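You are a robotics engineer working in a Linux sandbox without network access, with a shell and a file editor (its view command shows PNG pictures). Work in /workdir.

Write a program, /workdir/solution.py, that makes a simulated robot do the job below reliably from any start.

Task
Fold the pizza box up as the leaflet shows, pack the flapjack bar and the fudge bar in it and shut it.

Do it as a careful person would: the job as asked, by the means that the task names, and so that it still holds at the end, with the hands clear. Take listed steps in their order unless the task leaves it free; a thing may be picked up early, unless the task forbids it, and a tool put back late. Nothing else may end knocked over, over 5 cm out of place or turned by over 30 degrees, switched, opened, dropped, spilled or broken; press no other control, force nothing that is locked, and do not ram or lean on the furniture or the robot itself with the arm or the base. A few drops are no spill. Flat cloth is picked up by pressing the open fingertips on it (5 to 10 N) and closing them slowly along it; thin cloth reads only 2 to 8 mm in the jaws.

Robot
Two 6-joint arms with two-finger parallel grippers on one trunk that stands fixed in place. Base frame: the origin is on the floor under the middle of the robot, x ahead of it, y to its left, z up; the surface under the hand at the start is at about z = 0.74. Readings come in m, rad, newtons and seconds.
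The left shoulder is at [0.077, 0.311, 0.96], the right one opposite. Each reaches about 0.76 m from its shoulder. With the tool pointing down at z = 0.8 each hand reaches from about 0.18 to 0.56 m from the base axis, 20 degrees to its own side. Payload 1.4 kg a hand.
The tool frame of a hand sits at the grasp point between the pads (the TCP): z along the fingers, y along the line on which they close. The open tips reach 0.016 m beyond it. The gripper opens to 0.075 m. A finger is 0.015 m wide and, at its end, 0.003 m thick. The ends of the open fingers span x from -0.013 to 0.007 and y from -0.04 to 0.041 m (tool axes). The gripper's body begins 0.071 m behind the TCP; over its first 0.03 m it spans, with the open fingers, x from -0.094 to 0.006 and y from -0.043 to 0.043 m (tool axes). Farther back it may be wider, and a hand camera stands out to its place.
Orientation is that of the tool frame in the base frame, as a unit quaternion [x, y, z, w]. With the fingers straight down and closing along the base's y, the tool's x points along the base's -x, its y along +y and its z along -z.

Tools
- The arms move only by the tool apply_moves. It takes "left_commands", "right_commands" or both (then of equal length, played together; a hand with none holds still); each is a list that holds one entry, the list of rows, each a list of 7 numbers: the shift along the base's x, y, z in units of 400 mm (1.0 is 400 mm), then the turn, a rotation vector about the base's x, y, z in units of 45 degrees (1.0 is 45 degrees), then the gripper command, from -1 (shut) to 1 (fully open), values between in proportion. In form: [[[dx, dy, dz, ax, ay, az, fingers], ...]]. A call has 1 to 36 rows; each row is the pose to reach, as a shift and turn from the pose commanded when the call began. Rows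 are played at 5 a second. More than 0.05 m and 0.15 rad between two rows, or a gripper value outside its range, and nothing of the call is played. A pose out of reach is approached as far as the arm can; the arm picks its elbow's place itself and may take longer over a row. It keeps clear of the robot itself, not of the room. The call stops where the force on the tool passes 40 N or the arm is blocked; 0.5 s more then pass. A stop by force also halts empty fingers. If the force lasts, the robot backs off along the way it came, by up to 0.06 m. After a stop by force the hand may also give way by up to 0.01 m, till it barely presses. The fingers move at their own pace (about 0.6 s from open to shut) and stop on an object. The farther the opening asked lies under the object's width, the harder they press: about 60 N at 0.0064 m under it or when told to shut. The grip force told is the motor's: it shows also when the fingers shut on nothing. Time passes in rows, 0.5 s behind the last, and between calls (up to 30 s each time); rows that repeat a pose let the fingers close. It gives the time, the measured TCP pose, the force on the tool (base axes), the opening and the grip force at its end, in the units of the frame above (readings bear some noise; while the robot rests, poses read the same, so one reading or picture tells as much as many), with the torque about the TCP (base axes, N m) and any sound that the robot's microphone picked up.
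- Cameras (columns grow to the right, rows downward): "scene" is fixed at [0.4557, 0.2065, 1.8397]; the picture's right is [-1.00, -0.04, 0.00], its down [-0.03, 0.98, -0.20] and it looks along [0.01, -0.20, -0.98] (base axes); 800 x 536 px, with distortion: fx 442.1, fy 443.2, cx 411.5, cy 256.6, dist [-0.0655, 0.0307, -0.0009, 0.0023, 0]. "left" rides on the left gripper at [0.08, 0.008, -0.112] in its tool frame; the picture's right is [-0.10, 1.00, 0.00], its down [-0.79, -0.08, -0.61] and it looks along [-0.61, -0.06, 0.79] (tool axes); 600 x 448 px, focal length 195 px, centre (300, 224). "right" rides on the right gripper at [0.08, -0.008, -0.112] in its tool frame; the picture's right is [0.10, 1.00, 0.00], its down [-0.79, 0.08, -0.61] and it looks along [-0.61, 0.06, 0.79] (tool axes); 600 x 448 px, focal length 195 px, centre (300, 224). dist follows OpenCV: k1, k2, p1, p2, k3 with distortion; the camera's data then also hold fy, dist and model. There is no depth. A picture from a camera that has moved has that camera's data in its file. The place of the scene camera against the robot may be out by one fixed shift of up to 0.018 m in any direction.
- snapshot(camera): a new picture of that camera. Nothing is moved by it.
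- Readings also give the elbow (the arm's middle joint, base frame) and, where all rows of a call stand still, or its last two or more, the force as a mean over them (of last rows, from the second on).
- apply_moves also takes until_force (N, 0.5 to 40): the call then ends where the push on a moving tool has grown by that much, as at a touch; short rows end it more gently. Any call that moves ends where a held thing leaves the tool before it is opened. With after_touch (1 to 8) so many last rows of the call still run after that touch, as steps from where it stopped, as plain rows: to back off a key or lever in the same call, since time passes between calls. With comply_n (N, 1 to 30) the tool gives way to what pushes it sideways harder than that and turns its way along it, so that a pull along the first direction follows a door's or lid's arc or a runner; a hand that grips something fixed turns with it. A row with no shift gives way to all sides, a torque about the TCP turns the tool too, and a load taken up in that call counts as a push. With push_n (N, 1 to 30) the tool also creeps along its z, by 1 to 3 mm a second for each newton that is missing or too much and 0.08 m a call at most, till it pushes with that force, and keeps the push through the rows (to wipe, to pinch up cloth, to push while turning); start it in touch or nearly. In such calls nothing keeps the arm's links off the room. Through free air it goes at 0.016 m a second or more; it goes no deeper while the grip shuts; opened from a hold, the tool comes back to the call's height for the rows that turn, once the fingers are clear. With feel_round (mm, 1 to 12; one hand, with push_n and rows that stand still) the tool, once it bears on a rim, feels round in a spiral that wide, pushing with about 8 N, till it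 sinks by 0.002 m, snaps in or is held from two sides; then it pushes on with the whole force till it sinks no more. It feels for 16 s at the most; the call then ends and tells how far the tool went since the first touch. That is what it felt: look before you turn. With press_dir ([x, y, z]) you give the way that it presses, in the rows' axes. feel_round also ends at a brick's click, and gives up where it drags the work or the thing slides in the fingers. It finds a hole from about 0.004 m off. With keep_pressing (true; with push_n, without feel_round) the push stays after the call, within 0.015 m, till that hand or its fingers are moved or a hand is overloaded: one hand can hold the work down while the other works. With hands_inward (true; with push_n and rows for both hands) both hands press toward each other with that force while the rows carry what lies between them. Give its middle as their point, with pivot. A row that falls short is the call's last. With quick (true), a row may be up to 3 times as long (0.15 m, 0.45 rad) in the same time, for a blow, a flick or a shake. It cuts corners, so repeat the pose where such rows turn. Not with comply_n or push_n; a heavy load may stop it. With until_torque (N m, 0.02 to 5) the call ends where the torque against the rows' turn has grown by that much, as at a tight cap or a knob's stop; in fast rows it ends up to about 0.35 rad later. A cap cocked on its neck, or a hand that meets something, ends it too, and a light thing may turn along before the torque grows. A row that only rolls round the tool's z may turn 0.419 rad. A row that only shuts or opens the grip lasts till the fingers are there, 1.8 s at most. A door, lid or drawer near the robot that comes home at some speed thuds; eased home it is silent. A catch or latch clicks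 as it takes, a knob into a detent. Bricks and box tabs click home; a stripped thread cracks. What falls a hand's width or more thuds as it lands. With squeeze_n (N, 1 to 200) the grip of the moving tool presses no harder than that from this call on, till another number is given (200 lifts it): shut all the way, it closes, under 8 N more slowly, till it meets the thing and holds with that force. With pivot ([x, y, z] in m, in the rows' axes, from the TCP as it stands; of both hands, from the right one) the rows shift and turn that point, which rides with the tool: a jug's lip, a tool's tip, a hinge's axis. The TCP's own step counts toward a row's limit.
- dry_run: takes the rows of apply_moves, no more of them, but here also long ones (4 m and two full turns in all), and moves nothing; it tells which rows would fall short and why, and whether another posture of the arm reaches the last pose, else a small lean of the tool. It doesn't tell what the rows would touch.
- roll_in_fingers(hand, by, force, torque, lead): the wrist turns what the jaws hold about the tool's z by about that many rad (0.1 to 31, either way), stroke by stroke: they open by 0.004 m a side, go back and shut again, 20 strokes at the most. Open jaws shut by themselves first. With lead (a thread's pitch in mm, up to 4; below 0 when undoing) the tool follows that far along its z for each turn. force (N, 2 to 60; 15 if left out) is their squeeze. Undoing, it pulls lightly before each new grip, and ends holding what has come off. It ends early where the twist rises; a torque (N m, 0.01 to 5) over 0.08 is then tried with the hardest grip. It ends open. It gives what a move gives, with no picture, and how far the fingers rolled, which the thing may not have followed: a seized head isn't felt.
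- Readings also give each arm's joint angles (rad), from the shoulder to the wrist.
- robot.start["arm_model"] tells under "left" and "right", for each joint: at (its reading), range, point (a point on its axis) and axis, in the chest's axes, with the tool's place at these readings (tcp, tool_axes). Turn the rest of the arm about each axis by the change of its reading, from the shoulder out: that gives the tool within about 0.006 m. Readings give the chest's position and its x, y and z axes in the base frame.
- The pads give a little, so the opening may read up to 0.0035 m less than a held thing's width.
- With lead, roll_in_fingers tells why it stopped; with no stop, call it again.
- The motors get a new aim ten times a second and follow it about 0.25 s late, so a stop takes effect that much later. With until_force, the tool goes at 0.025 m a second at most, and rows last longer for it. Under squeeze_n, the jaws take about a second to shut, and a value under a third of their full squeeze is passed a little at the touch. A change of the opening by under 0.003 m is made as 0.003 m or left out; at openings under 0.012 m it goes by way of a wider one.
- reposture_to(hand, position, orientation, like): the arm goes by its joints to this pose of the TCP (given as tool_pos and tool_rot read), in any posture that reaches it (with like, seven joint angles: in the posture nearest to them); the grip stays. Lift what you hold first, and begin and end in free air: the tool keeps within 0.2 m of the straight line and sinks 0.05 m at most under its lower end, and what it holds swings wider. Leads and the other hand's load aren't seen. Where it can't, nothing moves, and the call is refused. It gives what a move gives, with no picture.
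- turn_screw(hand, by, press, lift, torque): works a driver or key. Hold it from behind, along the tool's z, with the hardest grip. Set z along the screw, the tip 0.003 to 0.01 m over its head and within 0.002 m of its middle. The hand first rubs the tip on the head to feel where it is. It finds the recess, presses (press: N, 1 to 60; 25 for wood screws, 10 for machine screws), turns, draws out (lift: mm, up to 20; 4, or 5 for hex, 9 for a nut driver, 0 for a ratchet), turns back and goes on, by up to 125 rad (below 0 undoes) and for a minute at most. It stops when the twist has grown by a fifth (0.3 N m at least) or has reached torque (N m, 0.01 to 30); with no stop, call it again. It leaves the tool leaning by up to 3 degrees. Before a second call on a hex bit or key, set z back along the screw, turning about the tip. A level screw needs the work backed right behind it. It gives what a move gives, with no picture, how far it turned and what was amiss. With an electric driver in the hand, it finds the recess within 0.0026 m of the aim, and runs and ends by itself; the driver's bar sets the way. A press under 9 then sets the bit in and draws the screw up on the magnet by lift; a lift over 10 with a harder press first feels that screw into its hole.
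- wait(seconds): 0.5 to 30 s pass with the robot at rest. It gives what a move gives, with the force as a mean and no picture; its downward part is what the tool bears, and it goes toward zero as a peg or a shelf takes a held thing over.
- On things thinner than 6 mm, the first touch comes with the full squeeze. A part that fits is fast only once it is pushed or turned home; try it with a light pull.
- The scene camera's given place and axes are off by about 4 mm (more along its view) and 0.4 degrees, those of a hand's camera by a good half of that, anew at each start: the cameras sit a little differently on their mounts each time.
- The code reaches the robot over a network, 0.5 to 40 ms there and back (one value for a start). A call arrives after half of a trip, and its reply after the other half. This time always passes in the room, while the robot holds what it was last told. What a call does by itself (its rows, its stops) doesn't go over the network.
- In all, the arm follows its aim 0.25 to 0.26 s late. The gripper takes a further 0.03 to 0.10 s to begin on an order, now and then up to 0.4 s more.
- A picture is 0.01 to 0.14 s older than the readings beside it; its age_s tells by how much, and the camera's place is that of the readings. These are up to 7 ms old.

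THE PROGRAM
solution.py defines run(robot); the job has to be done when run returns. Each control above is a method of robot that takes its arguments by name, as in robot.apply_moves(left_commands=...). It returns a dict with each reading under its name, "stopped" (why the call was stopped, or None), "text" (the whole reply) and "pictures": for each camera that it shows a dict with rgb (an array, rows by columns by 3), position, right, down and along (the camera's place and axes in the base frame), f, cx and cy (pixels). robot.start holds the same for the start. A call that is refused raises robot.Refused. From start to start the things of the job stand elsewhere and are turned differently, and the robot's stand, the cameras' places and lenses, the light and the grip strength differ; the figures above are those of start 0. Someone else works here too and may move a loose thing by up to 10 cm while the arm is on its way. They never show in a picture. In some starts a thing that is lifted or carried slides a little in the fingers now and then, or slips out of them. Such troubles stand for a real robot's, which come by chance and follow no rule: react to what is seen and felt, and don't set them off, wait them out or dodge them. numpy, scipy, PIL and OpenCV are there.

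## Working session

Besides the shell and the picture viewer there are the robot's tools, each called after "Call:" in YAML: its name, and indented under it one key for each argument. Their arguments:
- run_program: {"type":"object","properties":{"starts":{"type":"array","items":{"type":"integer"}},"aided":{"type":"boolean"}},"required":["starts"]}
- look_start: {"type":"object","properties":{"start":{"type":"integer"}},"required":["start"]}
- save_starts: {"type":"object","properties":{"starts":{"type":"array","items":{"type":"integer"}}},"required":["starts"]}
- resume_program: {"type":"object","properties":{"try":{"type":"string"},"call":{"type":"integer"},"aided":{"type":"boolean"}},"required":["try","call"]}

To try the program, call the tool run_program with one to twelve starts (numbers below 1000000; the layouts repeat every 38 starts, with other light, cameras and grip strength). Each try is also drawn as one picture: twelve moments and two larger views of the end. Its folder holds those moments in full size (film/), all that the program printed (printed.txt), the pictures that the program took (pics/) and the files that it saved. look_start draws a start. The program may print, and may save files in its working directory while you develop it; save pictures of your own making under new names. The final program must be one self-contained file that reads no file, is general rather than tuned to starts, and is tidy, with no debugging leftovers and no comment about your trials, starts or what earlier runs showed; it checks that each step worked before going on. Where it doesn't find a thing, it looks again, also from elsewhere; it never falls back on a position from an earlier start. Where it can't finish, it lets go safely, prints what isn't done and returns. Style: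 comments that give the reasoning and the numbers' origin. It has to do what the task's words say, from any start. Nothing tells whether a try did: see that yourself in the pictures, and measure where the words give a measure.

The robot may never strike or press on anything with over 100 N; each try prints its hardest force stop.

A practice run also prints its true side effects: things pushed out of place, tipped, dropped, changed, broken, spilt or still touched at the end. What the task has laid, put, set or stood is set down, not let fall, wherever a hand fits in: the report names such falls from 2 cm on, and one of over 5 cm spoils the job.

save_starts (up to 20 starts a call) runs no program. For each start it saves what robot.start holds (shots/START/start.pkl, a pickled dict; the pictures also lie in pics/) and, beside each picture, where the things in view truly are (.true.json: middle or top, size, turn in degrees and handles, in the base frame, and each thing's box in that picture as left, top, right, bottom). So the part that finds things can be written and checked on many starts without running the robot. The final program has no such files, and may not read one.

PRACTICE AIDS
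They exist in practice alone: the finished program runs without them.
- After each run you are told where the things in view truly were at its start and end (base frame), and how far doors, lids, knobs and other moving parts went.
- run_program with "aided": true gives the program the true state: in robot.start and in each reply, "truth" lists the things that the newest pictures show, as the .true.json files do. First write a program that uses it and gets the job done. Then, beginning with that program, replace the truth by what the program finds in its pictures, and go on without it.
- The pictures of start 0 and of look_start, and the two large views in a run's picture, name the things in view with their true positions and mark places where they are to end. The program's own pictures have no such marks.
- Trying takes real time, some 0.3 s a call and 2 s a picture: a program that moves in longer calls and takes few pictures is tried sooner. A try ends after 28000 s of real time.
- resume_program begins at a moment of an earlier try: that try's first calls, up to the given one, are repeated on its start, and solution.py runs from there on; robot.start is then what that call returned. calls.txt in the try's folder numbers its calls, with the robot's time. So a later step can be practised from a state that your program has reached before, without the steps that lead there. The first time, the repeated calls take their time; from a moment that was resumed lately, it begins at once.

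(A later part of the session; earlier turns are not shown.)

```bash
cd /workdir && cat src/d_room.py src/e_move.py
```

```text
# ---------------------------------------------------------------- what the arms must keep clear of
def _hand_balls():
    balls=[]
    for z,x0,x1,r in((14,-4,3,2),(7,-7,2,2.7),(-1,-11,1,3.7),(-10,-18,0,5),(-20,-27,-1,6),(-31,-44,-2,7.5),(-43,-72,-4,9),(-57,-84,-6,12)):
        for x in np.linspace(x0,x1,int((x1-x0)/(1.5*r+3))+2): balls+=[(x,s*r,z,r,s) for s in(1,-1)]
    balls+=[(x,y,-74,15,0) for x in(-80,-57,-33,-10) for y in(-28,0,28)]
    balls+=[(-44,0,z,28,0) for z in(-100,-130)]+[(x,0,-124,8,0) for x in(0,18,36,54)]+[(80,0,-118,20,0)]+[(-84,y,-66,8,0) for y in(-44,44)]
    return np.array(balls,float)
BALLS=_hand_balls()
LINK_R=np.r_[[45]*4,[34]*5,[40,30,26],[28,35]]
RADII=np.r_[BALLS[:,3],LINK_R]
FINGER=np.r_[BALLS[:,4],LINK_R*0]
DEPTH=np.r_[16-BALLS[:,2],LINK_R*0+300]
BIG=(RADII>=8)|(DEPTH<3)
def arm_balls(h,q,w):
    p,R,pts,ax=forward(h,q); c=BALLS[:,:3].copy(); c[:,1]+=BALLS[:,4]*w/2
    t=np.array([0.25,0.5,0.75,1])[:,None]; s=np.array([0.2,0.4,0.6,0.8,0.9])[:,None]; e=np.array([0,0.5,1])[:,None]
    return np.vstack([p+c@R.T,pts[1]+(pts[2]-pts[1])*t,pts[2]+(pts[3]-pts[2])*s,pts[3]+(pts[4]-pts[3])*e,pts[4]+ax[4]*SIDE[h]*np.array([[35],[67]])])
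def obstacle(*arms):
    """The larger balls of an arm in one or more postures, as rows of x, y, z and radius."""
    return np.vstack([np.c_[P,RADII][BIG] for P in arms])
def apart(P,other): return float(((cdist(P[BIG],other[:,:3])-other[:,3]).min(1)-RADII[BIG]).min())
def block(centre,yaw,half):
    """The six faces of an upright block, as rows of outward normal and offset."""
    N=np.r_[rot(Z,yaw).T,-rot(Z,yaw).T]; return np.c_[N,-N@centre-np.r_[half,half]]
def beyond(P,faces):
    """Distance of points from solids given by their faces (one column for each solid); negative within."""
    e=(P@faces[...,:3].reshape(-1,3).T+faces[...,3].ravel()).reshape(*P.shape[:-1],-1,6)
    return np.sqrt((np.maximum(e,0)**2).sum(-1))+np.minimum(e.max(-1),0)
CHEST=block([0,0,829],0,[162,390,29])
def _edges():
    out=np.zeros((len(POLY),8,3)); out[:,:,2]=-1e3
    for i,P in enumerate(POLY):
        E=np.roll(P,-1,0)-P; n=np.c_[E[:,1],-E[:,0]]/np.linalg.norm(E,axis=1)[:,None]; out[i,:len(P)]=np.c_[n,-(n*P).sum(1)]
    return out
EDGES=_edges()
class Card:
    """The box in one state, ready for distance checks."""
    def __init__(s,state):
        F=state.frames(); s.R=np.array([F[n][0] for n in NAMES]); s.t=np.array([F[n][1] for n in NAMES])
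    def gaps(s,P):
        L=(P[None]-s.t[:,None])@s.R
        out=np.maximum((L[...,:2]@EDGES[:,:,:2].transpose(0,2,1)+EDGES[:,None,:,2]).max(2),0)
        return np.hypot(out,L[...,2])-THICK/2
SOFT=FINGER!=0
CARD_MARGIN=RADII+np.where(DEPTH>200,18,np.where(SOFT,3,8))
class Room:
    """The table's near edge (heading of its inward normal, distance), the leaflet and the bars (x, y, heading)."""
    def __init__(s,edge,leaflet,bars):
        s.edge,s.leaflet,s.bars=edge,leaflet,bars; s.cache={}
    def on_table(s,P): return P@heading(s.edge[0])-s.edge[1]
    def solids(s,but=None):
        """The faces of the chest, the leaflet and the bars."""
        key=tuple(tuple(place) for n,place in s.bars.items() if n!=but)
        if key not in s.cache:
            foot=np.array([*s.leaflet[:2],TABLE]); back=heading(s.leaflet[2]); stand=block(foot+100*back,s.leaflet[2],[100,SHEET[0]/2,SHEET[2]])
            slope=unit(Z*SHEET[1]-back*SHEET[2]); stand[3]=[*slope,-slope@foot]
            s.cache[key]=np.array([CHEST,stand]+[block([x,y,TABLE],yaw,[BAR[0]/2,BAR[1]/2,BAR[2]+THICK]) for x,y,yaw in key])
        return s.cache[key]
    def spare(s,P,card,touch=None,other=None,bar=None):
        """The least clearance (mm) beyond what errors of pose may use up. With `touch`, the fingers may meet the table and those panels."""
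        gaps=card.gaps(P)-CARD_MARGIN; table=P[:,2]-TABLE-RADII-10*~SOFT
        if touch is not None:
            for n in touch: gaps[NAMES.index(n),SOFT]=np.inf
            table[DEPTH<25]=np.inf
        solid=(beyond(P,s.solids(bar))-RADII[:,None]).min(0)
        return float(min(gaps.min(),table.min(),(solid-[14,20,6,6][:len(solid)]).min(),np.inf if other is None else apart(P,other)-16))
FRICTION=np.radians([0.27,0.8,0.5,0.4,0.47,0.45])
STIFF=np.array([80,80,80,40,10,10.])
OTHER={'left':'right','right':'left'}
class Stuck(Exception):
    """A step can't go on as planned."""
class Lost(Stuck):
    """The box isn't where or as it was believed to be."""
class Pt:
    """A way point: tool point `at` is at p; R tool axes; w opening; f force the tool is to put on things; grip: opening asked for"""
    def __init__(s,p,R,w,at=TIP,f=(0,0,0),grip=None):
        s.R=R; s.w=w; s.at=np.array(at,float); s.f=np.array(f,float); s.tcp=np.array(p,float)-R@s.at; s.grip=w if grip is None else grip
    def point(s,at=None): return s.tcp+s.R@(s.at if at is None else at)
    def but(s,shift=(0,0,0),w=None,f=None,grip=None):
        return Pt(s.point()+shift,s.R,s.w if w is None else w,s.at,s.f if f is None else f,grip if grip is not None or w is not None else s.grip)
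def finger(sign,w): return TIP+[0,sign*w/2,0]
def between(a,b,step,spin=6.):
    pa,pb=a.point(b.at),b.point(); d=rotvec(b.R@a.R.T)
    n=max(1,int(np.ceil(max(np.linalg.norm(pb-pa)/step,np.linalg.norm(b.tcp-a.tcp)/36,np.degrees(np.linalg.norm(d))/spin,np.linalg.norm(b.f-a.f)/6,abs(b.w-a.w)/max(step*1.5,6))-1e-6)))
    return [Pt(pa+(pb-pa)*t,turn(d*t)@a.R,a.w+(b.w-a.w)*t,b.at,a.f+(b.f-a.f)*t,a.grip+(b.grip-a.grip)*t) for t in np.arange(1,n+1)/n]
def pose_of(h,q,w): return Pt(*forward(h,q)[:2],w,np.zeros(3))
def rest_pose(h,swing=20): return Pt(shoulder(h)+heading(swing*SIDE[h])*215+Z*15,pointing(swing*SIDE[h]),OPEN)
def ease(q):
    """Room left in the joints, in mm of the same worth as clearance: the wrist sags by some degrees, and a straight elbow is weak."""
    return 150*float(min((np.minimum(q-Q_LOW,Q_HIGH-q)-[0.05,0.05,0.3,0.1,0.15,0.1]).min(),2.45-q[2],1))
SHORT=r'(left|right) hand out of reach[^:]*: row (\d+).*?short by ([\d.]+) m and ([\d.]+) rad'
class Body:
    def __init__(s,robot):
        s.robot=robot; s.last=robot.start; s.est=Belief(robot.start); s.room=None
        s.cmd={h:s.read(h) for h in HANDS}; s.aim={h:s.here(h) for h in HANDS}
        s.lead={h:np.zeros(6) for h in HANDS}; s.bias={h:np.zeros(6) for h in HANDS}; s.fric={h:FRICTION.copy() for h in HANDS}
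        s.q={h:inverse(h,*s.read(h)) for h in HANDS}; s.lost=set(); s.holding={}; s.clicks=0
        s.tries=Counter(); s.packed={}; s.locked=False; s.doubts=()
    def read(s,h): return np.array(s.last[h+'_tool_pos'])*1000,Rotation.from_quat(s.last[h+'_tool_rot']).as_matrix()
    def width(s,h): return s.last[h+'_width']*1000
    def here(s,h):
        p,R=s.est.true(h,*s.read(h)); return Pt(p,R,min(s.width(h),OPEN),np.zeros(3))
    def balls(s,h,pt=None):
        pt=pt or s.aim[h]; return arm_balls(h,inverse(h,pt.tcp,pt.R),pt.w)
    def spare(s,h,pt,card,touch=None,other=None,bar=None):
        q=inverse(h,pt.tcp,pt.R); room=ease(q)
        if room<-15: return room-max(0,np.linalg.norm(forward(h,q)[0]-pt.tcp))
        P=arm_balls(h,q,pt.w)
        if pt.f[2]<-10:
            sunk=P[BIG]+Z*pt.f[2]/0.55; room=min(room,(beyond(sunk,CHEST[None])[:,0]-RADII[BIG]).min()-4)
        return min(room,s.room.spare(P,card,touch,other,bar))
    def path(s,h,pts,step=30.,spin=6.):
        out=[s.aim[h]]
        for p in pts: out+=between(out[-1],p,step,spin)
        return out[1:]
    def row(s,h,pt):
        q=s.est.joints(h,pt.tcp,pt.R); s.lead[h]=np.clip(s.lead[h]+(q-s.q[h])/0.003,-1,1); s.q[h]=q
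        p,R,pts,ax=forward(h,q); tau=np.cross(ax,p+R@pt.at-pts)@pt.f/1000
        p,R,_,_=forward(h,np.clip(q+s.fric[h]*s.lead[h]+s.bias[h]+tau/STIFF,Q_LOW+0.02,Q_HIGH-0.02))
        return p,R,pt
    def play(s,paths,free=False,again=0,carry_on=False,**kw):
        rows={h:[s.row(h,p) for p in v] for h,v in paths.items()}; n=max(len(v) for v in rows.values())
        rows={h:v+v[-1:]*(n-len(v)) for h,v in rows.items()}
        i=shortfalls=0
        while i<n:
            out=[]; index=[]; prev={h:s.cmd[h] for h in rows}
            while i<n:
                d={h:(rows[h][i][0]-prev[h][0],rotvec(rows[h][i][1]@prev[h][1].T)) for h in rows}
                k=int(max(max(np.linalg.norm(a)/48,np.linalg.norm(b)/0.144) for a,b in d.values()))+1
                if out and (len(out)+k>36 or any(np.trace(rows[h][i][1]@s.cmd[h][1].T)<-0.7 for h in rows)): break
                for t in np.arange(1,k+1)/k: out.append({h:(prev[h][0]+d[h][0]*t,turn(d[h][1]*t)@prev[h][1],rows[h][i][2]) for h in rows})
                prev={h:rows[h][i][:2] for h in rows}; index+=[i]*k; i+=1
            args={h+'_commands':[[[*((r[h][0]-s.cmd[h][0])/400).tolist(),*(rotvec(r[h][1]@s.cmd[h][1].T)/(np.pi/4)).tolist(),float(np.clip(2*r[h][2].grip/OPEN-1,-1,1))] for r in out]] for h in rows}
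            was={h:s.read(h) for h in rows}
            s.last=s.robot.apply_moves(**args,**kw); s.note()
            short={h:(int(k),1000*float(far),float(turned)) for h,k,far,turned in re.findall(SHORT,s.last['text'])}
            end=min([len(out)]+[k for k,_,_ in short.values()])
            for h in rows:
                before=out[end-2][h] if end>1 else s.cmd[h]; s.cmd[h]=out[end-1][h][:2]; s.aim[h]=out[end-1][h][2]; p,R=s.read(h)
                s.est.moved(h,np.linalg.norm(p-was[h][0])/120+np.linalg.norm(rotvec(R@was[h][1].T))/0.7+0.03)
                if h in short:
                    s.lost.add(h); (p,R),(_,far,turned)=s.cmd[h],short[h]
                    s.cmd[h]=(p+unit(before[0]-p)*far,turn(unit(rotvec(before[1]@R.T))*turned)@R)
            if s.last['stopped']:
                for h in rows: s.cmd[h]=s.read(h); s.halt(h)
                at=re.search(r'row (\d+)',s.last['stopped'])
                if not(again and at and ('limit' in s.last['stopped'] or carry_on and 'left the tool' in s.last['stopped'])): return False
                again-=1; i=index[min(int(at.group(1)),len(index))-1]
            elif short:
                shortfalls+=1; i=index[end-1]+1
                if shortfalls>12 or max(far for _,far,_ in short.values())>(25 if i==n else 60):
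                    for h in rows: s.halt(h)
                    return False
        if free:
            for h in rows:
                if h in s.lost or np.linalg.norm(s.read(h)[0]-forward(h,s.q[h])[0])>25: s.resync(h); continue
                e=np.clip(s.q[h]-inverse(h,*s.read(h)),-0.02,0.02); e[1:4]*=ramp(s.q[h][2],0.6,1.0)
                s.bias[h]+=0.25*e; s.fric[h]=np.clip(s.fric[h]+0.2*e*s.lead[h],0.4*FRICTION,2*FRICTION)
        return True
    def halt(s,h):
        """Take the pose where the hand has stopped as its aim."""
        grip=s.aim[h].grip; s.aim[h]=s.here(h); s.aim[h].grip=grip; s.q[h]=inverse(h,*s.read(h)); s.lead[h]*=0
    def note(s): s.clicks+=s.last['text'].count('click')
    def wait(s,seconds): s.last=s.robot.wait(seconds=seconds); s.note()
    def go(s,h,*pts,step=30.,spin=6.,**kw): return s.play({h:s.path(h,pts,step,spin)},**kw)
    def resync(s,h):
        """After a stop the robot's commanded pose is unknown; a move by the joints sets it anew."""
        p,R,_=s.row(h,s.aim[h])
        try: s.last=s.robot.reposture_to(hand=h,position=(p/1000).tolist(),orientation=Rotation.from_matrix(R).as_quat().tolist(),like=list(s.last[h+'_joint angles']))
        except s.robot.Refused: return
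        s.cmd[h]=(p,R); s.lost.discard(h); s.note()
    def route(s,h,goal,start=None,other=None):
        """Poses that lead by the joints from the present pose to the goal, directly or over higher ones, and their clearance."""
        start=start or s.aim[h]; card=Card(s.est.box()); other=obstacle(s.balls(OTHER[h],other)); ik=lambda p:inverse(h,p.tcp,p.R)
        a,z=ik(start),ik(goal); home=ik(rest_pose(h))
        def raised(q,by): return q+np.array([0,-0.3,0.05,0.05,0,0])*by
        def tucked(q): return np.r_[q[0],home[1:5],q[5]]
        vias=[[],[raised((a+z)/2,0.5)]]+[[raised(a,k),raised(z,k)] for k in(0.35,0.8,1.4)]+[[raised(a,k),tucked(a),tucked(z),raised(z,k)] for k in(0,0.4,0.9)]+[[raised(a,k),home,raised(z,k)] for k in(0,0.4,0.9)]
        best=(-np.inf,None); ends=[s.spare(h,p,card,None,other) for p in(start,goal)]
        for via in vias:
            qs=[a]
            for q in via+[z]:
                n=int(max(abs(q-qs[-1])/[0.07,0.07,0.09,0.12,0.12,0.135]))+1; qs+=list(np.linspace(qs[-1],q,n+1)[1:])
            k=np.arange(len(qs)); ws=start.w+(goal.w-start.w)*np.minimum(k/min(k[-1],5),1)
            need=np.minimum(14,np.minimum(ends[0]-2+3*k,ends[1]-2+3*k[::-1]))
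            lack=min(min(s.room.spare(arm_balls(h,q,w),card,None,other)-m,300*joint_margin(q)) for q,w,m in zip(qs,ws,need))
            if lack>best[0]: best=(lack,[pose_of(h,q,w) for q,w in zip(qs[1:-1],ws[1:-1])]+[goal])
            if lack>=0: break
        return best
    def at_rest(s,h): return np.linalg.norm(s.aim[h].tcp-rest_pose(h).tcp)<5
    def travel(s,h,goal):
        if h in s.lost and s.here(h).point(TIP)[2]>TABLE+25: s.halt(h); s.resync(h)
        lack,pts=s.route(h,goal)
        if lack<-14 and not s.at_rest(OTHER[h]) and not s.aim[OTHER[h]].f.any():
            s.play({OTHER[h]:s.route(OTHER[h],rest_pose(OTHER[h]))[1]}); lack,pts=s.route(h,goal)
        if lack<-14: raise Stuck('no clear way for the %s arm'%h)
        return s.play({h:pts},free=True,squeeze_n=200)
    def look(s,name):
        r=s.robot.snapshot(camera=name); tell(r)
        return s.est.view(name,r['pictures'][name],None if name=='scene' else s.read(name))
DICE=np.random.default_rng(0)
def search(score,*ranges,draws=150):
    """The best arguments for score(): random draws from the ranges (lists are choices), then smaller and smaller steps from the best."""
    dice=DICE
    def draw(near=None,size=1):
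        return [(r[dice.integers(len(r))] if near is None else near[i]) if isinstance(r,list) else dice.uniform(*r) if near is None
                else float(np.clip(near[i]+dice.normal()*size*(r[1]-r[0]),*r)) for i,r in enumerate(ranges)]
    found=sorted(((score(*x),x) for x in(draw() for _ in range(draws))),key=lambda f:-f[0])[:3]
    for k in range(draws):
        i=k%3 if k<draws//2 else int(np.argmax([f[0] for f in found])); x=draw(found[i][1],0.15*(1-k/draws)+0.015); v=score(*x)
        if v>found[i][0]: found[i]=(v,x)
    return max(found,key=lambda f:f[0])
```

```bash
cd /workdir && cat src/e_watch.py src/f_fold.py
```

```text
# ---------------------------------------------------------------- keeping track of the box
CAMERA,GAZE=np.array([80.,0,-112]),unit([-0.2,0,0.98])
def place_of(st): return np.array([*st.c[:2],azimuth(st.R[:,0])])
def placed(st,place): return State([*place[:2],TABLE],rot(Z,place[2]),st.ang)
def way(a,b):
    """The change of place and heading from a to b."""
    return np.array([b[0]-a[0],b[1]-a[1],wrap(b[2]-a[2])])
def leaning(h,p,tilt,side,roll):
    """Tool axes at p: fingers tilted away from the shoulder, tilted sideways, and rolled."""
    az=azimuth(p-shoulder(h)); return rot(heading(az),side)@pointing(az,tilt,roll)
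def observe(b,camera,steady=True,options=({},)):
    """Take a picture and bring the belief up to date. Each option gives the ranges that some creases may now have; the one that fits best is taken.
    With `steady`, a box that has moved ends the step, whose plan no longer holds."""
    before=b.est.box(); vw=b.vw=b.look(camera); prior=b.est; found=[]
    for wide in(False,True):
        for ranges in(*options,*(d for d in b.doubts if d not in options)):
            est=copy.deepcopy(prior)
            for name,(low,high) in ranges.items(): est.expect(name,(low+high)/2,(high-low)/4.5+1)
            if wide: est.loosen(place=15,yaw=5,creases=5)
            seen=est.see(vw,(30,20,12,8,5,4,3),tries=8) if wide else est.see(vw)
            found.append((vw.score if seen else -1e6*(1+(seen is False))-len(found),seen,est))
            if seen and vw.share>0.8 and vw.miss<0.12*vw.count: break
        _,seen,b.est=max(found,key=lambda f:f[0])
        if seen is not False: break
    record(b,vw,seen); st=b.est.box()
    if seen is False: raise Lost('the box is not as expected')
    if steady and np.linalg.norm(way(place_of(before),place_of(st))*[1,1,3])>25: raise Stuck('the box has moved')
    if steady and max(abs(st.ang[n]-before.ang[n]) for n in HINGES)>25: raise Stuck('a crease has given way')
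    return st
def go_to_view(b,h,target,rolls=(-100,100),eyes=()):
    """Bring the hand's camera to where the target shows above the fingers, away from the places in `eyes`."""
    card=Card(b.est.box()); other=obstacle(b.balls(OTHER[h]))
    def pose(dx,dy,z,*lean):
        p=np.array([target[0]+dx,target[1]+dy,TABLE+z]); return Pt(p,leaning(h,p,*lean),OPEN)
    def score(*x):
        pt=pose(*x); eye=pt.point(CAMERA); sight=(target-eye)@pt.R; off=np.degrees(np.arccos(np.clip(unit(sight)@GAZE,-1,1)))
        novel=min([np.linalg.norm(eye-e) for e in eyes]+[150])
        return min(b.spare(h,pt,card,None,other),22)-0.25*max(off-8,0)-0.04*abs(np.linalg.norm(sight)-220)-0.05*np.hypot(*x[3:5])+0.08*novel
    b.travel(h,pose(*search(score,(-170,170),(-170,170),(80,190),(-15,45),(-25,25),rolls)[1]))
def review(b,h,*options):
    """Look at what a step has done, and from elsewhere while a crease is unclear. The options are those of observe()."""
    b.est.loosen(place=6,yaw=2,creases=1.5); eyes=[]; st=observe(b,h,False,options)
    for _ in range(3):
        unsure=[n for n in options[0] if b.est.doubt(n)>4 and n!='top']
        if not unsure: break
        R,t=st.frames()[unsure[0]]; eyes.append(b.vw.p)
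        go_to_view(b,h,t+R[:,:2]@POLY[NAMES.index(unsure[0])].mean(0),eyes=eyes); st=observe(b,h,False)
    return st
def scene_views(b):
    """Pictures of the scene camera, with the arms swung further aside each time, as they may hide what is looked for."""
    for swing in(20,65,-10):
        for h in HANDS:
            pt=rest_pose(h,swing)
            if np.linalg.norm(b.aim[h].tcp-pt.tcp)>5: b.go(h,pt,free=True)
        yield b.look('scene')
def calibrate(b,hands=HANDS):
    """Two pictures of the box with the wrist rolled either way tell a hand's errors from its camera's."""
    views=[]
    for h in hands:
        for rolls in((-75,-30),(30,75)):
            st=b.est.box(); go_to_view(b,h,st.c+st.R[:,0]*(50 if h=='left' else -60),rolls); seen=b.est.see(vw:=b.look(h),(30,20,12,8,5,4,3),tries=10); record(b,vw,seen); views.append(vw)
        b.travel(h,rest_pose(h))
    return views
def survey(b):
    """Find the blank, the bars, the leaflet and the table's edge."""
    finders={'blank':(0.6,lambda vw:find_box(vw,b.est.box(),np.arange(0,360,8))),'leaflet':(0.9,find_leaflet),**{n:(0.5,lambda vw,n=n:find_bar(vw,n)) for n in BARS}}
    found={n:(-np.inf,) for n in finders}; views=[]; b.est.locate((400,-130,0),30)
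    for vw in scene_views(b):
        views.append(vw)
        for n,(enough,find) in finders.items():
            if found[n][0]<enough: found[n]=max(found[n],find(vw))
        if all(found[n][0]>=finders[n][0] for n in finders): break
    log('survey',len(views),*('%s %.2f %s'%(n[:4],v[0],I(v[1:])) for n,v in found.items()))
    if found['blank'][0]<0.15: raise Stuck('the blank was not found')
    views+=[b.look(h) for h in HANDS]; b.est.locate(found['blank'][1:],8)
    b.room=Room(find_edge(views)[1:],found['leaflet'][1:],{n:found[n][1:] for n in BARS if found[n][0]>0.25})
    b.est.see(views[-3]); record(b,views[-3],None); views=views[:-2]+calibrate(b); b.room.edge=find_edge(views)[1:]; log('edge',I(b.room.edge))
def refind(b):
    """With the arms out of the way, find the box wherever it has got to, then see it from near."""
    st=b.est.box(); best=(-np.inf,)
    for vw in scene_views(b):
        for ranges in({},*b.doubts):
            guess=st.copy(); guess.ang.update({n:np.mean(r) for n,r in ranges.items()})
            best=max(best,(*find_box(vw,guess,place_of(st)[2]+np.arange(-48,49,8)),ranges),key=lambda f:f[0])
        if best[0]>0.5: break
    log('refind %.2f'%best[0],I(best[1:4]),best[4])
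    for n,free in zip(HINGES,b.est.free):
        low,high=best[4].get(n,(st.ang[n]-7,st.ang[n]+7))
        if free and abs(low+high)>6: b.est.expect(n,(low+high)/2,(high-low)/4.5+1)
    if best[0]>0.1: b.est.locate(best[1:4],8)
    calibrate(b,['right'])
KEEP,GIVE=0.65,12.
# flap: the crease it turns about, its length, where along the crease the fingers may go
FLAPS={'side+':('side+',53.,(-70,70)),'side-':('side-',53.,(-70,70)),'wing+':('wing+',45.3,(-285,-208)),'wing-':('wing-',45.3,(-285,-208)),
       'flap':('flap',44.9,(-52,52)),'inner':('top',59.2,(-24,24)),'front':('front',59.,(-60,60))}
def crease_frame(st,name,along=0):
    """A point of the crease, and the direction across it, away from the parent panel."""
    parent,p,d,_=PANELS[name]; R,t=st.frames()[parent]; d=np.array([*d,0.]); p=np.array([*p,0.])+abs(d[[1,0,2]])*along
    return t+R@p,R@d
def with_angles(st,angles):
    st=st.copy(); st.ang.update(angles); return st
def bent(name,angle): return {'top':angle/2,'inner':angle/2} if name=='inner' else {name:angle}
def bend(st,name): return st.ang['top']+st.ang['inner'] if name=='inner' else st.ang[name]
def arc(r,degrees): return r*heading(degrees)[:2]
class Jaws:
    """A hand whose jaws close across a level crease. Places are (out from the crease, up from the card's middle); lean > 0 tips the hand the way the flap folds."""
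    def __init__(s,st,crease,h,sign,along,pitch):
        s.h,s.sign=h,sign; s.p,out=crease_frame(st,crease,along); s.out=unit(out*[1,1,0]); s.axis=cross(s.out,Z); s.p[2]=TABLE+THICK/2
        y=s.out*sign; s.R=rot(y,pitch)@np.array([cross(y,-Z),y,-Z]).T; s.tip=TIP-X*10*ramp(s.R[2,0],-0.1,0.1)
    def pose(s,which,place,lean,w,f=(0,0),grip=None):
        """which: -1 puts the inner fingertip at the place, 1 the outer one, 0 the point between them."""
        return Pt(s.p+s.out*place[0]+Z*place[1],rot(s.axis,lean)@s.R,w,s.tip+Y*which*s.sign*w/2,s.out*f[0]+Z*f[1],grip)
    def pin(s,d,lean,w,press=0,grip=None,up=0,both=False):
        return s.pose(both-1,[-d,THICK/2+up]+arc(both*w/2,lean),lean,w,(0,-press),grip)
    def place(s,p): return np.array([(p-s.p)@s.out,p[2]-s.p[2]])
def rate(b,h,keys,other=None):
    """The worth of a hand's key poses: their least clearance, which counts for little beyond 12 mm."""
    m=np.inf
    for pt,card,touch in keys:
        m=min(m,b.spare(h,pt,card,touch,other))
        if m<-15: return m
    return min(m,12)+0.1*min(m,40)
# ---------------------------------------------------------------- folding a flap with one hand
FLAT_LEAN,MOST_LEAN=-2.2,46.
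def pinch_steps(L,d,start,goal,lean0=0.):
    """(flap angle, lean of the hand, opening) while one fingertip pins the card d inside the crease and the other carries the flap's edge round."""
    out=[]; A=np.array([-d,THICK/2]); lean=lean0
    for th in np.r_[np.arange(start,goal,1.),goal]:
        E=arc(L,th)-A; psi,far=azimuth(E),np.linalg.norm(E)
        if not out: overlap=far*np.sin(np.radians(psi-lean0))
        stuck=psi-np.degrees(np.arcsin(min(overlap/far,1)))
        lean=max(lean,min(max(min(stuck,lean+1) if th-lean<58 else lean0,th-78 if th>78 else lean0),MOST_LEAN))
        if lean>=MOST_LEAN and th-lean<40: out.append((th,lean,out[-1][2])); break
        w=max(far*np.cos(np.radians(psi-lean))+THICK/2*abs(np.sin(np.radians(th-lean))),0)
        if th>90+lean: w=(d*np.sin(np.radians(th))+THICK)/np.sin(np.radians(th-lean))
        out.append((th,lean,w))
    return np.array(out)
def farthest(name): return {'inner':28,'side+':36,'side-':36}.get(name,40)
def plan_pinch(b,st,name,draws=100):
    crease,L,span=FLAPS[name]; now=bend(st,name); touch=(name,crease,PANELS[crease][0])
    cards=[Card(with_angles(st,bent(name,a))) for a in(now,max(now,45),135)]
    def score(h,sign,along,pitch):
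        J=Jaws(st,crease,h,sign,along,pitch); d=OPEN-7-L
        keys=[(J.pin(d,MOST_LEAN,62,21),cards[1],touch),(J.pin(6,FLAT_LEAN,OPEN,27),cards[0],touch),(J.pin(20,0,OPEN,up=70),cards[0],touch),(J.pin(farthest(name),MOST_LEAN,20,21),cards[2],touch)]
        return rate(b,h,keys)-0.12*abs(pitch)-abs(along-np.mean(span))*0.02+min(b.room.on_table(J.p-J.out*15)-10,0)
    return search(score,list(HANDS),[1,-1],span,(-40,40),draws=draws)
def rest_angle(farthest): return KEEP*(farthest-GIVE)
def pinch_pass(b,name,how,goal,squeeze,hold):
    """Fold the flap toward `goal` once and let it go. Returns how far it can have gone."""
    crease,L,_=FLAPS[name]; st=b.est.box(); J=Jaws(st,crease,*how); h=J.h; now=max(bend(st,name),0); low=now<LOW; lean=FLAT_LEAN
    d=6 if low else min(OPEN-7-L*np.cos(np.radians(now)),farthest(name)); S=pinch_steps(L,d,now,goal,lean); w0=min(S[0,2]+(11 if low else 14),OPEN)
    high=L*np.sin(np.radians(now))+12; above=J.pin(d,lean,w0,up=high); press=24 if low else 21
    if np.linalg.norm(b.aim[h].point(above.at)-above.point())>60 or np.trace(b.aim[h].R.T@above.R)<2.8: b.travel(h,J.pin(d,lean,w0,up=high+20))
    b.go(h,above,step=15,free=True,squeeze_n=200)
    off=(above.point()-b.here(h).point(above.at))*[0.7,0.7,0]
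    def down(w,force,grip=None): return J.pin(d,FLAT_LEAN,w,force,grip,-3,low).but(off,grip=grip)
    rows=b.path(h,[down(w0,0)],step=12); rows+=rows[-1:]+between(rows[-1],down(w0,press+3*low),12); rows+=rows[-1:]
    rows+=between(rows[-1],down(S[0,2],press+3*low,S[0,2]-20),2.7); rows+=rows[-1:]*3
    caught=True
    if low:
        b.play({h:rows},again=2,squeeze_n=squeeze); rows=[]; rep(b,h,'catch'); caught=b.width(h)>L-9 and b.last[h+'_finger_force']>5
        if caught: d=max(b.width(h)+1-L,1); S=pinch_steps(L,d,now,goal,lean)
    if caught:
        t=np.r_[0,np.cumsum(np.maximum(abs(np.diff(S[:,1]))/np.where(S[1:,1]<(22 if low else 8),3.5,6),abs(np.diff(S[:,2]))/4))+1e-6]
        for k in np.linspace(0,t[-1],int(t[-1])+2)[1:]:
            th,lean,w=(np.interp(k,t,S[:,i]) for i in range(3)); grip=max(w-20+12*ramp(th,100,135),0)
            rows.append(J.pin(d,lean,w,press,grip,up=-3-lean/12).but(off*low,grip=grip))
        b.play({h:rows},again=2,carry_on=S[-1,0]>100,squeeze_n=squeeze); rep(b,h,'d%.0f %s'%(d,I(S[-1])))
        if b.last[h+'_finger_force']>3 or S[-1,0]>100: b.wait(hold)
    high=max(high,L*np.sin(np.radians(min(rest_angle(S[-1,0]+20),90)))+14)
    b.go(h,J.pin(d,lean,OPEN,press*0.5),J.pin(d,lean*0.6*(not low),OPEN,3),J.pin(d,0,OPEN,up=high),step=15,spin=8,squeeze_n=200,again=1,carry_on=True)
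    return S[-1,0]+(8 if low else 25) if caught else 25
LOW=10
def fold_flap(b,name,how,least,most=145):
    """Pinch the flap up, further each time, until it rests at `least` degrees."""
    h=how[0]; let_go(b,h); make_way(b,OTHER[h])
    b.travel(h,Jaws(b.est.box(),FLAPS[name][0],*how).pin(15,0,OPEN,up=30+40*(name=='inner' or bend(b.est.box(),name)>15))); st=observe(b,h)
    for _ in range(5):
        now=bend(st,name)
        if now>=least: return
        goal,squeeze,hold=(50,17,2) if now<LOW else (70,10,2) if now<22 else (145,11,2 if now<38 else 4)
        high=max(rest_angle(pinch_pass(b,name,how,min(goal,most),squeeze,hold)),now+5)
        if name=='inner': top=0.2*(now+high); b.est.expect('top',top,2); st=review(b,h,{name:(now-4-top,high-top)})
        else: st=review(b,h,{name:(now-4,high)})
# ---------------------------------------------------------------- holding the card down
RIM=((89,89),(-55,55),52)
def hold_pose(st,h,u,v,z,tilt,side,roll,up=0,press=0):
    """Shut fingertips on the card, or a little apart on the front wall's rim, which then lies between them."""
    p=st.c+st.R@[u,v,THICK]; R=leaning(h,p,tilt,side,roll)
    return Pt(p+Z*(z+up),R,3*(z>0),TIP-X*10*ramp(R[2,0],-0.1,0.1),-Z*press)
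def plan_hold(b,st,h,patch,cards,other,draws=100):
    """The best way for a hand to press somewhere on the patch (range of u, range of v, height). A hold that it has already is kept if it will do."""
    *spans,z=patch; touch=('front','top','inner','fear+','fear-','flap') if z else ('base','back','lid','front')
    def score(u,v,*lean):
        pt=hold_pose(st,h,u,v,z,*lean,press=18); m=rate(b,h,[(pt,cards[0],touch)],other); tilt=np.hypot(*lean[:2])
        if m>-15: m=min(m,rate(b,h,[(pt,c,touch) for c in cards[1:]]+[(pt.but(Z*(35 if z else 65),f=(0,0,0)),cards[0],())],other if z else None))
        return m-0.05*tilt-0.25*max(tilt-24,0)-0.01*abs(lean[2])-0.02*abs(v-np.mean(spans[1]))+min(b.room.on_table(pt.point())-20,0)
    now=b.holding.get(h)
    if now and now[2]==z and all(lo<=x<=hi for x,(lo,hi) in zip(now,spans)) and score(*now[:2],*now[3:])>4: return score(*now[:2],*now[3:]),now
    value,(u,v,*lean)=search(score,*spans,(-30,40),(-30,30),(-100,100),draws=2*draws)
    return value,[u,v,z,*lean]
def best_pair(b,st,options,draws):
    """The best way to share the work: (score, working hand's arguments, holding hand's). Each option is a plan for the working hand: its score, its arguments, its key poses from where the work begins, and the patch to be held."""
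    best=(-np.inf,None,None)
    for value,how,keys,patch in sorted(options,key=lambda f:-f[0]-2*(OTHER[f[1][0]] in b.holding)):
        if value<-15 and best[1] is None: best=(value,how,None)
        if value<max(best[0],-15) or best[0]>10: continue
        h=how[0]; q0,q1=(inverse(h,p.tcp,p.R) for p in(rest_pose(h),keys[0][0]))
        other=obstacle(*(b.balls(h,k[0]) for k in keys),*(arm_balls(h,q0+(q1-q0)*t,OPEN) for t in(0.4,0.7)))
        held=plan_hold(b,st,OTHER[h],patch,list(dict.fromkeys(k[1] for k in keys)),other,draws)
        best=max(best,(min(value,held[0]+3),how,held[1]),key=lambda f:f[0])
    return best
def let_go(b,h):
    if b.holding.pop(h,None): pt=b.aim[h].but(f=(0,0,0)); b.go(h,pt,pt.but(Z*65),step=20)
def make_way(b,h):
    let_go(b,h)
    if not b.at_rest(h): b.travel(h,rest_pose(h))
def take_hold(b,h,how):
    """Have the other hand hold the box for hand h. 18 N on the card gives 10 N of friction, twice what a fold takes."""
    g=OTHER[h]; let_go(b,h)
    if b.holding.get(g)==how: return
    let_go(b,g); make_way(b,h); rim=how[2]>0; b.travel(g,hold_pose(b.est.box(),g,*how,up=35 if rim else 65)); st=observe(b,g)
    over=hold_pose(st,g,*how,up=7); shift=follow(b,g,[over],step=14,most=10)
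    if rim: shift=settle(b,g,over,shift,most=10)
    pt=hold_pose(st,g,*how,press=14 if rim else 18).but(shift*[1,1,0]); b.holding[g]=how; b.go(g,pt,pt,pt,again=1); rep(b,g,'hold')
def follow(b,h,pts,shift=None,step=9,most=25,**kw):
    """Go through the poses, aiming off by `shift`; return the shift that also makes up for the error now left."""
    shift=np.zeros(3) if shift is None else shift
    b.go(h,*(p.but(shift,grip=p.grip) for p in pts),step=step,again=1,carry_on=True,**kw); err=pts[-1].point()-b.here(h).point(pts[-1].at); b.err=err; b.err_t=b.last['time_s']
    shift=shift+0.9*err; return shift*min(1,most/np.linalg.norm(shift))
def settle(b,h,pt,shift,times=2,**kw):
    for _ in range(times):
        if np.linalg.norm(b.err)>2.5: shift=follow(b,h,[pt,pt],shift,**kw)
    return shift
# ---------------------------------------------------------------- folding a flap with two hands
def scoop_pose(J,L,angle,start,lean,gap=0,force=(0,0)):
    """The outer pad behind a flap that stood at `start`: the flap's edge bears on the pad until the flap is the steeper of the two, then the fingertip bears on the flap. `force` is (toward the crease, round it)."""
    face=max(angle,90+lean); overlap=np.interp(angle,[35,80],[min(L*np.sin(np.radians(start))+THICK/2,14),14])
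    tip=arc(L,angle)-arc(overlap,face)+arc(THICK/2*np.cos(np.radians(face-angle))+3*ramp(angle,95,150),face-90)
    return J.pose(1,tip+[gap,0],lean,34,arc(-force[0],angle)+arc(force[1],angle+90))
def plan_scoop(b,st,name,goal,draws=100):
    crease,L,span=FLAPS[name]; now=st.ang[name]; cards=[Card(with_angles(st,{name:a})) for a in(now,min(goal,100),goal)]; touch=(name,PANELS[name][0])
    def keys(h,sign,along,pitch,lean):
        J=Jaws(st,crease,h,sign,along,pitch); first=scoop_pose(J,L,now,now,lean,gap=9)
        return [(first.but(Z*45),cards[0],()),(first,cards[0],touch),(scoop_pose(J,L,min(goal,100),now,lean),cards[1],touch),(scoop_pose(J,L,goal,now,lean),cards[2],touch)]
    def plan(h,part):
        def score(sign,along,pitch,lean): return rate(b,h,keys(h,sign,along,pitch,lean))-0.06*abs(pitch)-0.05*abs(lean+12)-0.2*max(45-now+lean,0)
        value,how=search(score,[1,-1],part,(-40,40),(-30,15),draws=draws//2)
        lo,hi=(-75,125 if st.ang['front']<5 else 60) if name[0]=='s' else (-290,-165)
        return value,[h]+how,keys(h,*how),((max(how[1]-reach,lo),min(how[1]+reach,hi)),(-68,68),0)
    cuts=np.linspace(*span,4); reach=110 if name[0]=='s' else 60
    return best_pair(b,st,[plan(h,tuple(cuts[i:i+2])) for h in HANDS for i in range(3)],draws)
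def scoop(b,name,plan,goal,force=0,seconds=5):
    """Push a flap that stands ajar round to `goal` and keep it there, while the other hand holds the box."""
    _,(*how,lean),hold=plan; h=how[0]; crease,L,_=FLAPS[name]; take_hold(b,h,hold)
    st=b.est.box(); now=st.ang[name]; b.travel(h,scoop_pose(Jaws(st,crease,*how),L,now,now,lean,gap=9).but(Z*45))
    st=observe(b,h); J=Jaws(st,crease,*how); begin=now=max(st.ang[name],0); free=min(goal,130)
    def pose(a,**k): return scoop_pose(J,L,a,now,lean,**k)
    def pushing(a): return pose(a,force=(np.interp(a,[25,60],[2,0]),np.interp(a,[0,90,150],[1,2.5,4])*min(0.3+(a-now)/40,1)))
    shift=follow(b,h,[pose(now,gap=9)],step=14)
    for end in([85] if begin<70<95<free else [])+[free]:
        rows=[pushing(a) for a in np.linspace(begin,end,int(abs(end-begin)/8)+2)]; shift=follow(b,h,rows,shift*0.7,most=12); begin=end; rep(b,h,'at%d'%end)
    if goal>free:
        rows=[pushing(a) for a in np.linspace(free,goal,4)[1:]]
        if force: b.go(h,*(pt.but(shift*[1,1,0],f=(-0.3*J.out-Z)*force*k/3) for k,pt in enumerate(rows,1)),step=6,again=1)
        else: settle(b,h,rows[-1],follow(b,h,rows,shift*0.7,step=6,most=12),most=14)
    b.wait(seconds); rep(b,h,'held')
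    back=min(max(rest_angle(goal),now),85); b.go(h,*[pose(a,force=(0,(a-100)/15)) for a in(130,105) if a<goal],pose(back,gap=6),pose(back,gap=6).but(Z*50),step=14,again=1,carry_on=True)
    ears=[n for n in HINGES if PANELS[n][0]==name]
    review(b,h,{name:(max(now-5,20),105),**{n:(-45,5) if st.ang[n]<30 and force else (st.ang[n]-6,st.ang[n]+6) for n in ears}})
# ---------------------------------------------------------------- the ears
SHUT=BALLS[BALLS[:,4]!=0]
EAR_ARM=43.
def ear_touch(st,name,angle,h,tilt,side,roll,low,twist):
    """Shut fingers against the outer face of an ear: the fingertip's place, the tool's axes, the way to push, and where on the ear they bear (from its crease, above the side's)."""
    su,sv=(1 if name[0]=='f' else -1),(1 if name[-1]=='+' else -1)
    R=rot(Z,-su*sv*twist*(angle-70))@leaning(h,st.c+st.R@[88.2*su,86.6*sv,0],tilt,side,roll)
    F,t=with_angles(st,{name:angle}).frames()[name]; L=(SHUT[:,:3]-TIP+4*X)@R.T@F; r=SHUT[:,3]
    along,up=EAR_ARM+su*L[:,0],low+sv*L[:,1]
    deep=np.where((along<60+0.7*r)&(up<51+0.7*r),L[:,2]+r,-99); i=deep.argmax(); soft=np.exp((deep-deep[i])/2)
    return t+F@[(88.2+EAR_ARM)*su,(86.6+low)*sv,-deep[i]-THICK/2],R,unit(F[:,2]*[1,1,0]),soft@along/soft.sum(),soft@up/soft.sum(),deep[i]
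def ear_pose(st,name,angle,*how,gap=0,up=0,push=0):
    p,R,n=ear_touch(st,name,angle,*how)[:3]
    return Pt(p-n*gap+Z*up,R,0,TIP-4*X,n*push)
def plan_ear(b,st,name,goal=142,draws=100):
    touch=(name,); start=st.ang[name]; half=(start+goal)/2; cards=[Card(with_angles(st,{name:a})) for a in(start,half,goal)]
    def keys(*how): return [(ear_pose(st,name,start,*how,gap=9,up=55),cards[0],()),(ear_pose(st,name,start+8,*how),cards[0],touch),(ear_pose(st,name,half,*how),cards[1],touch),(ear_pose(st,name,goal,*how),cards[2],touch)]
    def tipping(*how):
        """A push high on the ear and near its crease tips the side wall instead of folding the ear."""
        bear=np.array([ear_touch(st,name,a,*how)[3:] for a in(20,130)])
        return [9,4]@np.maximum(bear[:,1]/np.maximum(bear[:,0],10)-0.8,0)+0.25*np.maximum(bear[:,2]-12,0).sum()
    def plan(h):
        score,how=search(lambda *x:rate(b,h,keys(h,*x))-tipping(h,*x)-0.04*np.hypot(*x[:2]),(-20,45),(-35,35),(-100,100),(18,30),(0,0.9),draws=draws)
        return score,[h]+how,keys(h,*how),RIM if st.ang['front']>60 else ((-125,60) if name[0]=='f' else (-60,125),(-65,65),0)
    return best_pair(b,st,[plan(h) for h in HANDS],draws)
def fold_ear(b,name,plan,goal,seconds):
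    """Sweep an ear round to `goal` with shut fingers, while the other hand holds the box."""
    _,how,hold=plan; h=how[0]; side=PANELS[name][0]; take_hold(b,h,hold)
    st=b.est.box(); b.travel(h,ear_pose(st,name,st.ang[name],*how,gap=9,up=55)); st=observe(b,h); start=st.ang[name]
    def pose(a,**k): return ear_pose(st,name,a,*how,**k)
    rows=b.path(h,[pose(start,gap=9,up=55),pose(start,gap=9),pose(start)],step=14)
    rows+=[pose(a,push=0.5+1.5*a/140,up=np.interp(a,[0,70,140],[0,6,-5])) for a in np.linspace(start,goal,int((goal-start)/10)+2)[1:]]
    shift=follow(b,h,rows,step=15,most=12); rep(b,h,'swept'); settle(b,h,rows[-1],shift,most=12); b.wait(seconds); rep(b,h,'held')
    b.go(h,*(pose(a,push=1) for a in(140,120) if a<goal-10),pose(100),pose(80,gap=3),pose(80,gap=3,up=55),step=14,again=1,carry_on=True)
    sides={side:(st.ang[side]-13,st.ang[side]+3)} if not b.locked else {}
    review(b,h,{name:(max(start-5,50),110),**sides},{name:(start-5,max(start+5,55)),**sides})
# ---------------------------------------------------------------- the front wall
def curled(total):
    """The three creases of the front as the inner wall goes round."""
    front=np.interp(total,[35,70,110,150,180,210,270],[0,10,42,72,82,87,90]); top=min(0.52*(total-front),90)
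    return {'front':front,'top':top,'inner':total-front-top}
def curl_pose(J,total,scoop,gap=0,squeeze=0):
    a=curled(total); under=max(total,104+scoop); over=np.interp(total,[170,270],[16,24])
    tip=arc(53,a['front'])+arc(6.9,a['front']+a['top'])+arc(52.3,total)-arc(over,under)+arc(np.interp(total,[100,170],[3.5,1.3]),under-90)
    if tip[1]<0.5: tip+=arc((0.5-tip[1])/np.sin(np.radians(under)),under)
    force=[np.interp(total,[30,70,110,148,180,210,240,270],v) for v in([0,-2.3,-2.4,-1.3,0,-0.5,-2.5,-2.5],[0,0.8,-0.8,-2.2,-4.5,-6,-5,-3])]
    lean=np.interp(total,[85,140,215,270],[scoop,-15,-15,0])
    wall=(1.3-tip@arc(1,a['front']-90))/np.cos(np.radians(lean+90-a['front']))
    w=np.interp(total,[100,150],[0,62]) if total<165 else min(wall+np.interp(total,[165,205],[24,0]),62)
    return J.pose(-1,tip+[gap,0],lean,w,force,w-squeeze)
ROLLED={'front':90,'top':82,'inner':97,'side+':89,'side-':89,'fear+':90,'fear-':90}
def about(angles,spread): return {n:(a-spread,a+spread) for n,a in angles.items()}
def plan_press(b,st,h,other,draws=100):
    st=with_angles(st,ROLLED); return plan_hold(b,st,h,((86,86),(-68,68),52),[Card(st)],obstacle(other),draws)
def wedged(st): return st.ang['front']>75 and st.ang['front']+bend(st,'inner')>215
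def plan_roll(b,st,draws=100):
    touch=('front','top','inner','fear+','fear-'); now=min(st.ang['front']+bend(st,'inner'),215); stages=[a for a in(110,165,215,270) if a>now]
    cards=[Card(st)]+[Card(with_angles(st,curled(a))) for a in stages]
    def keys(h,sign,along,pitch,scoop):
        J=Jaws(st,'front',h,sign,along,pitch); first=roll_start(J,st,scoop)
        return [(first.but(Z*50),cards[0],()),(first,cards[0],touch)]+[(curl_pose(J,a,scoop),c,touch) for a,c in zip(stages,cards[1:])]
    def plan(h,span):
        score,how=search(lambda *x:rate(b,h,keys(h,*x))-0.1*abs(x[2])-0.1*(x[3]+40),[1,-1],span,(-40,40),(-40,-22),draws=draws*2//3)
        if score>-15: score=min(score,plan_press(b,st,OTHER[h],b.balls(h,keys(h,*how)[-1][0]),draws//2)[0]+3)
        return score,[h]+how,keys(h,*how),((-42,10),(-65,65),0)
    return best_pair(b,st,[plan(h,span) for h in HANDS for span in((-45,-20),(20,45))],draws)
def roll_start(J,st,scoop):
    """Where the fingers begin: before the inner wall's edge, or astride the wall if an earlier go has left it standing."""
    if st.ang['front']<30: return curl_pose(J,st.ang['front']+bend(st,'inner'),scoop,gap=18).but(f=(0,0,0))
    if wedged(st): return J.pose(1,(14,45),-10,68)
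    return curl_pose(J,118,scoop,gap=18).but(f=(0,0,0))
def roll_over(b,plan):
    """Carry the inner wall's edge up, over the ears and down, then seat its tabs."""
    _,(*how,scoop),hold=plan; h=how[0]; take_hold(b,h,hold)
    st=b.est.box(); b.travel(h,roll_start(Jaws(st,'front',*how),st,scoop).but(Z*50)); st=observe(b,h)
    J=Jaws(st,'front',*how); last=min(st.ang['front']+bend(st,'inner'),118); heard=b.clicks
    shift=follow(b,h,[roll_start(J,st,scoop)],step=14)
    for a in() if wedged(st) else(80,115,148,180,205):
        if a>last: shift=follow(b,h,[curl_pose(J,t,scoop) for t in np.linspace(last,a,6)[1:]],shift*0.7,step=8 if a<100 else 3,most=12,squeeze_n=20); rep(b,h,str(a)); last=a
    shift=shift*[1,1,0]
    b.go(h,*(J.pose(1,(1.3,z),lean,w,(-2,-7)).but(shift) for w,z,lean in((32,36,-10),(25,26,-5),(20,18,0))),step=3,again=3,carry_on=True,squeeze_n=20); rep(b,h,'down')
    seat_tabs(b,h,J,shift,max(heard+1,2))
    if b.clicks>=heard+2: b.locked=True; b.est.fix(ROLLED); review(b,h,{}); return
    loose={n:(72,92) for n in ROLLED if n[-1] in'+-'}
    st=review(b,h,*({**loose,**about(dict(zip(('front','top','inner'),a)),spread)} for a,spread in(((89,78,100),5),((86,60,88),10),((50,40,55),14),((25,25,35),14))))
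    b.locked=b.clicks>=2 and st.ang['front']+bend(st,'inner')>258
    if b.locked: b.est.fix(ROLLED)
def seat_tabs(b,h,J,shift,clicks):
    """Squeeze the double wall until the tabs are over their slots, and have the other hand press them in."""
    pt=J.pose(1,(1.3,16),0,9).but(shift/2,grip=0); b.go(h,*[pt]*6,again=2,carry_on=True,squeeze_n=55); rep(b,h,'hard')
    middle=J.place(b.here(h).point(J.tip))[0]; g=OTHER[h]; clamp=J.pose(0,(middle,10),0,9,(0,-8)); walled=5<b.width(h)<16
    for n,a in ROLLED.items(): b.est.expect(n,a,2)
    try:
        if walled:
            b.go(h,clamp,clamp,clamp,again=1,carry_on=True,squeeze_n=200); rep(b,h,'eased')
            let_go(b,g); value,how=plan_press(b,b.est.box(),g,b.balls(h),200); log('press %.0f'%value,I(how))
            b.est.loosen(place=5,yaw=1.5); b.travel(g,hold_pose(b.est.box(),g,*how,up=35)); st=observe(b,g,steady=False)
            for u in(86,88.5,83.5):
                over=hold_pose(st,g,u,*how[1:],up=7); shift=settle(b,g,over,follow(b,g,[over],step=14,most=10),most=10)*[1,1,0]
                for f in(15,30):
                    pt=hold_pose(st,g,u,*how[1:],press=f).but(shift); b.go(g,pt,pt,pt,again=1); rep(b,g,str(f))
                b.wait(1.5)
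                if b.clicks<clicks: b.go(h,*[clamp.but(w=14)]*3,again=1,carry_on=True); rep(b,h,'loose')
                if b.clicks>=clicks: break
                b.go(h,*[clamp]*3); b.go(g,over)
            b.go(g,over,over.but(Z*28)); make_way(b,g)
    finally:
        b.go(h,J.pose(0,(middle,16),0,26),J.pose(0,(middle,85),0,30),step=14,again=2,carry_on=True,squeeze_n=200)
```

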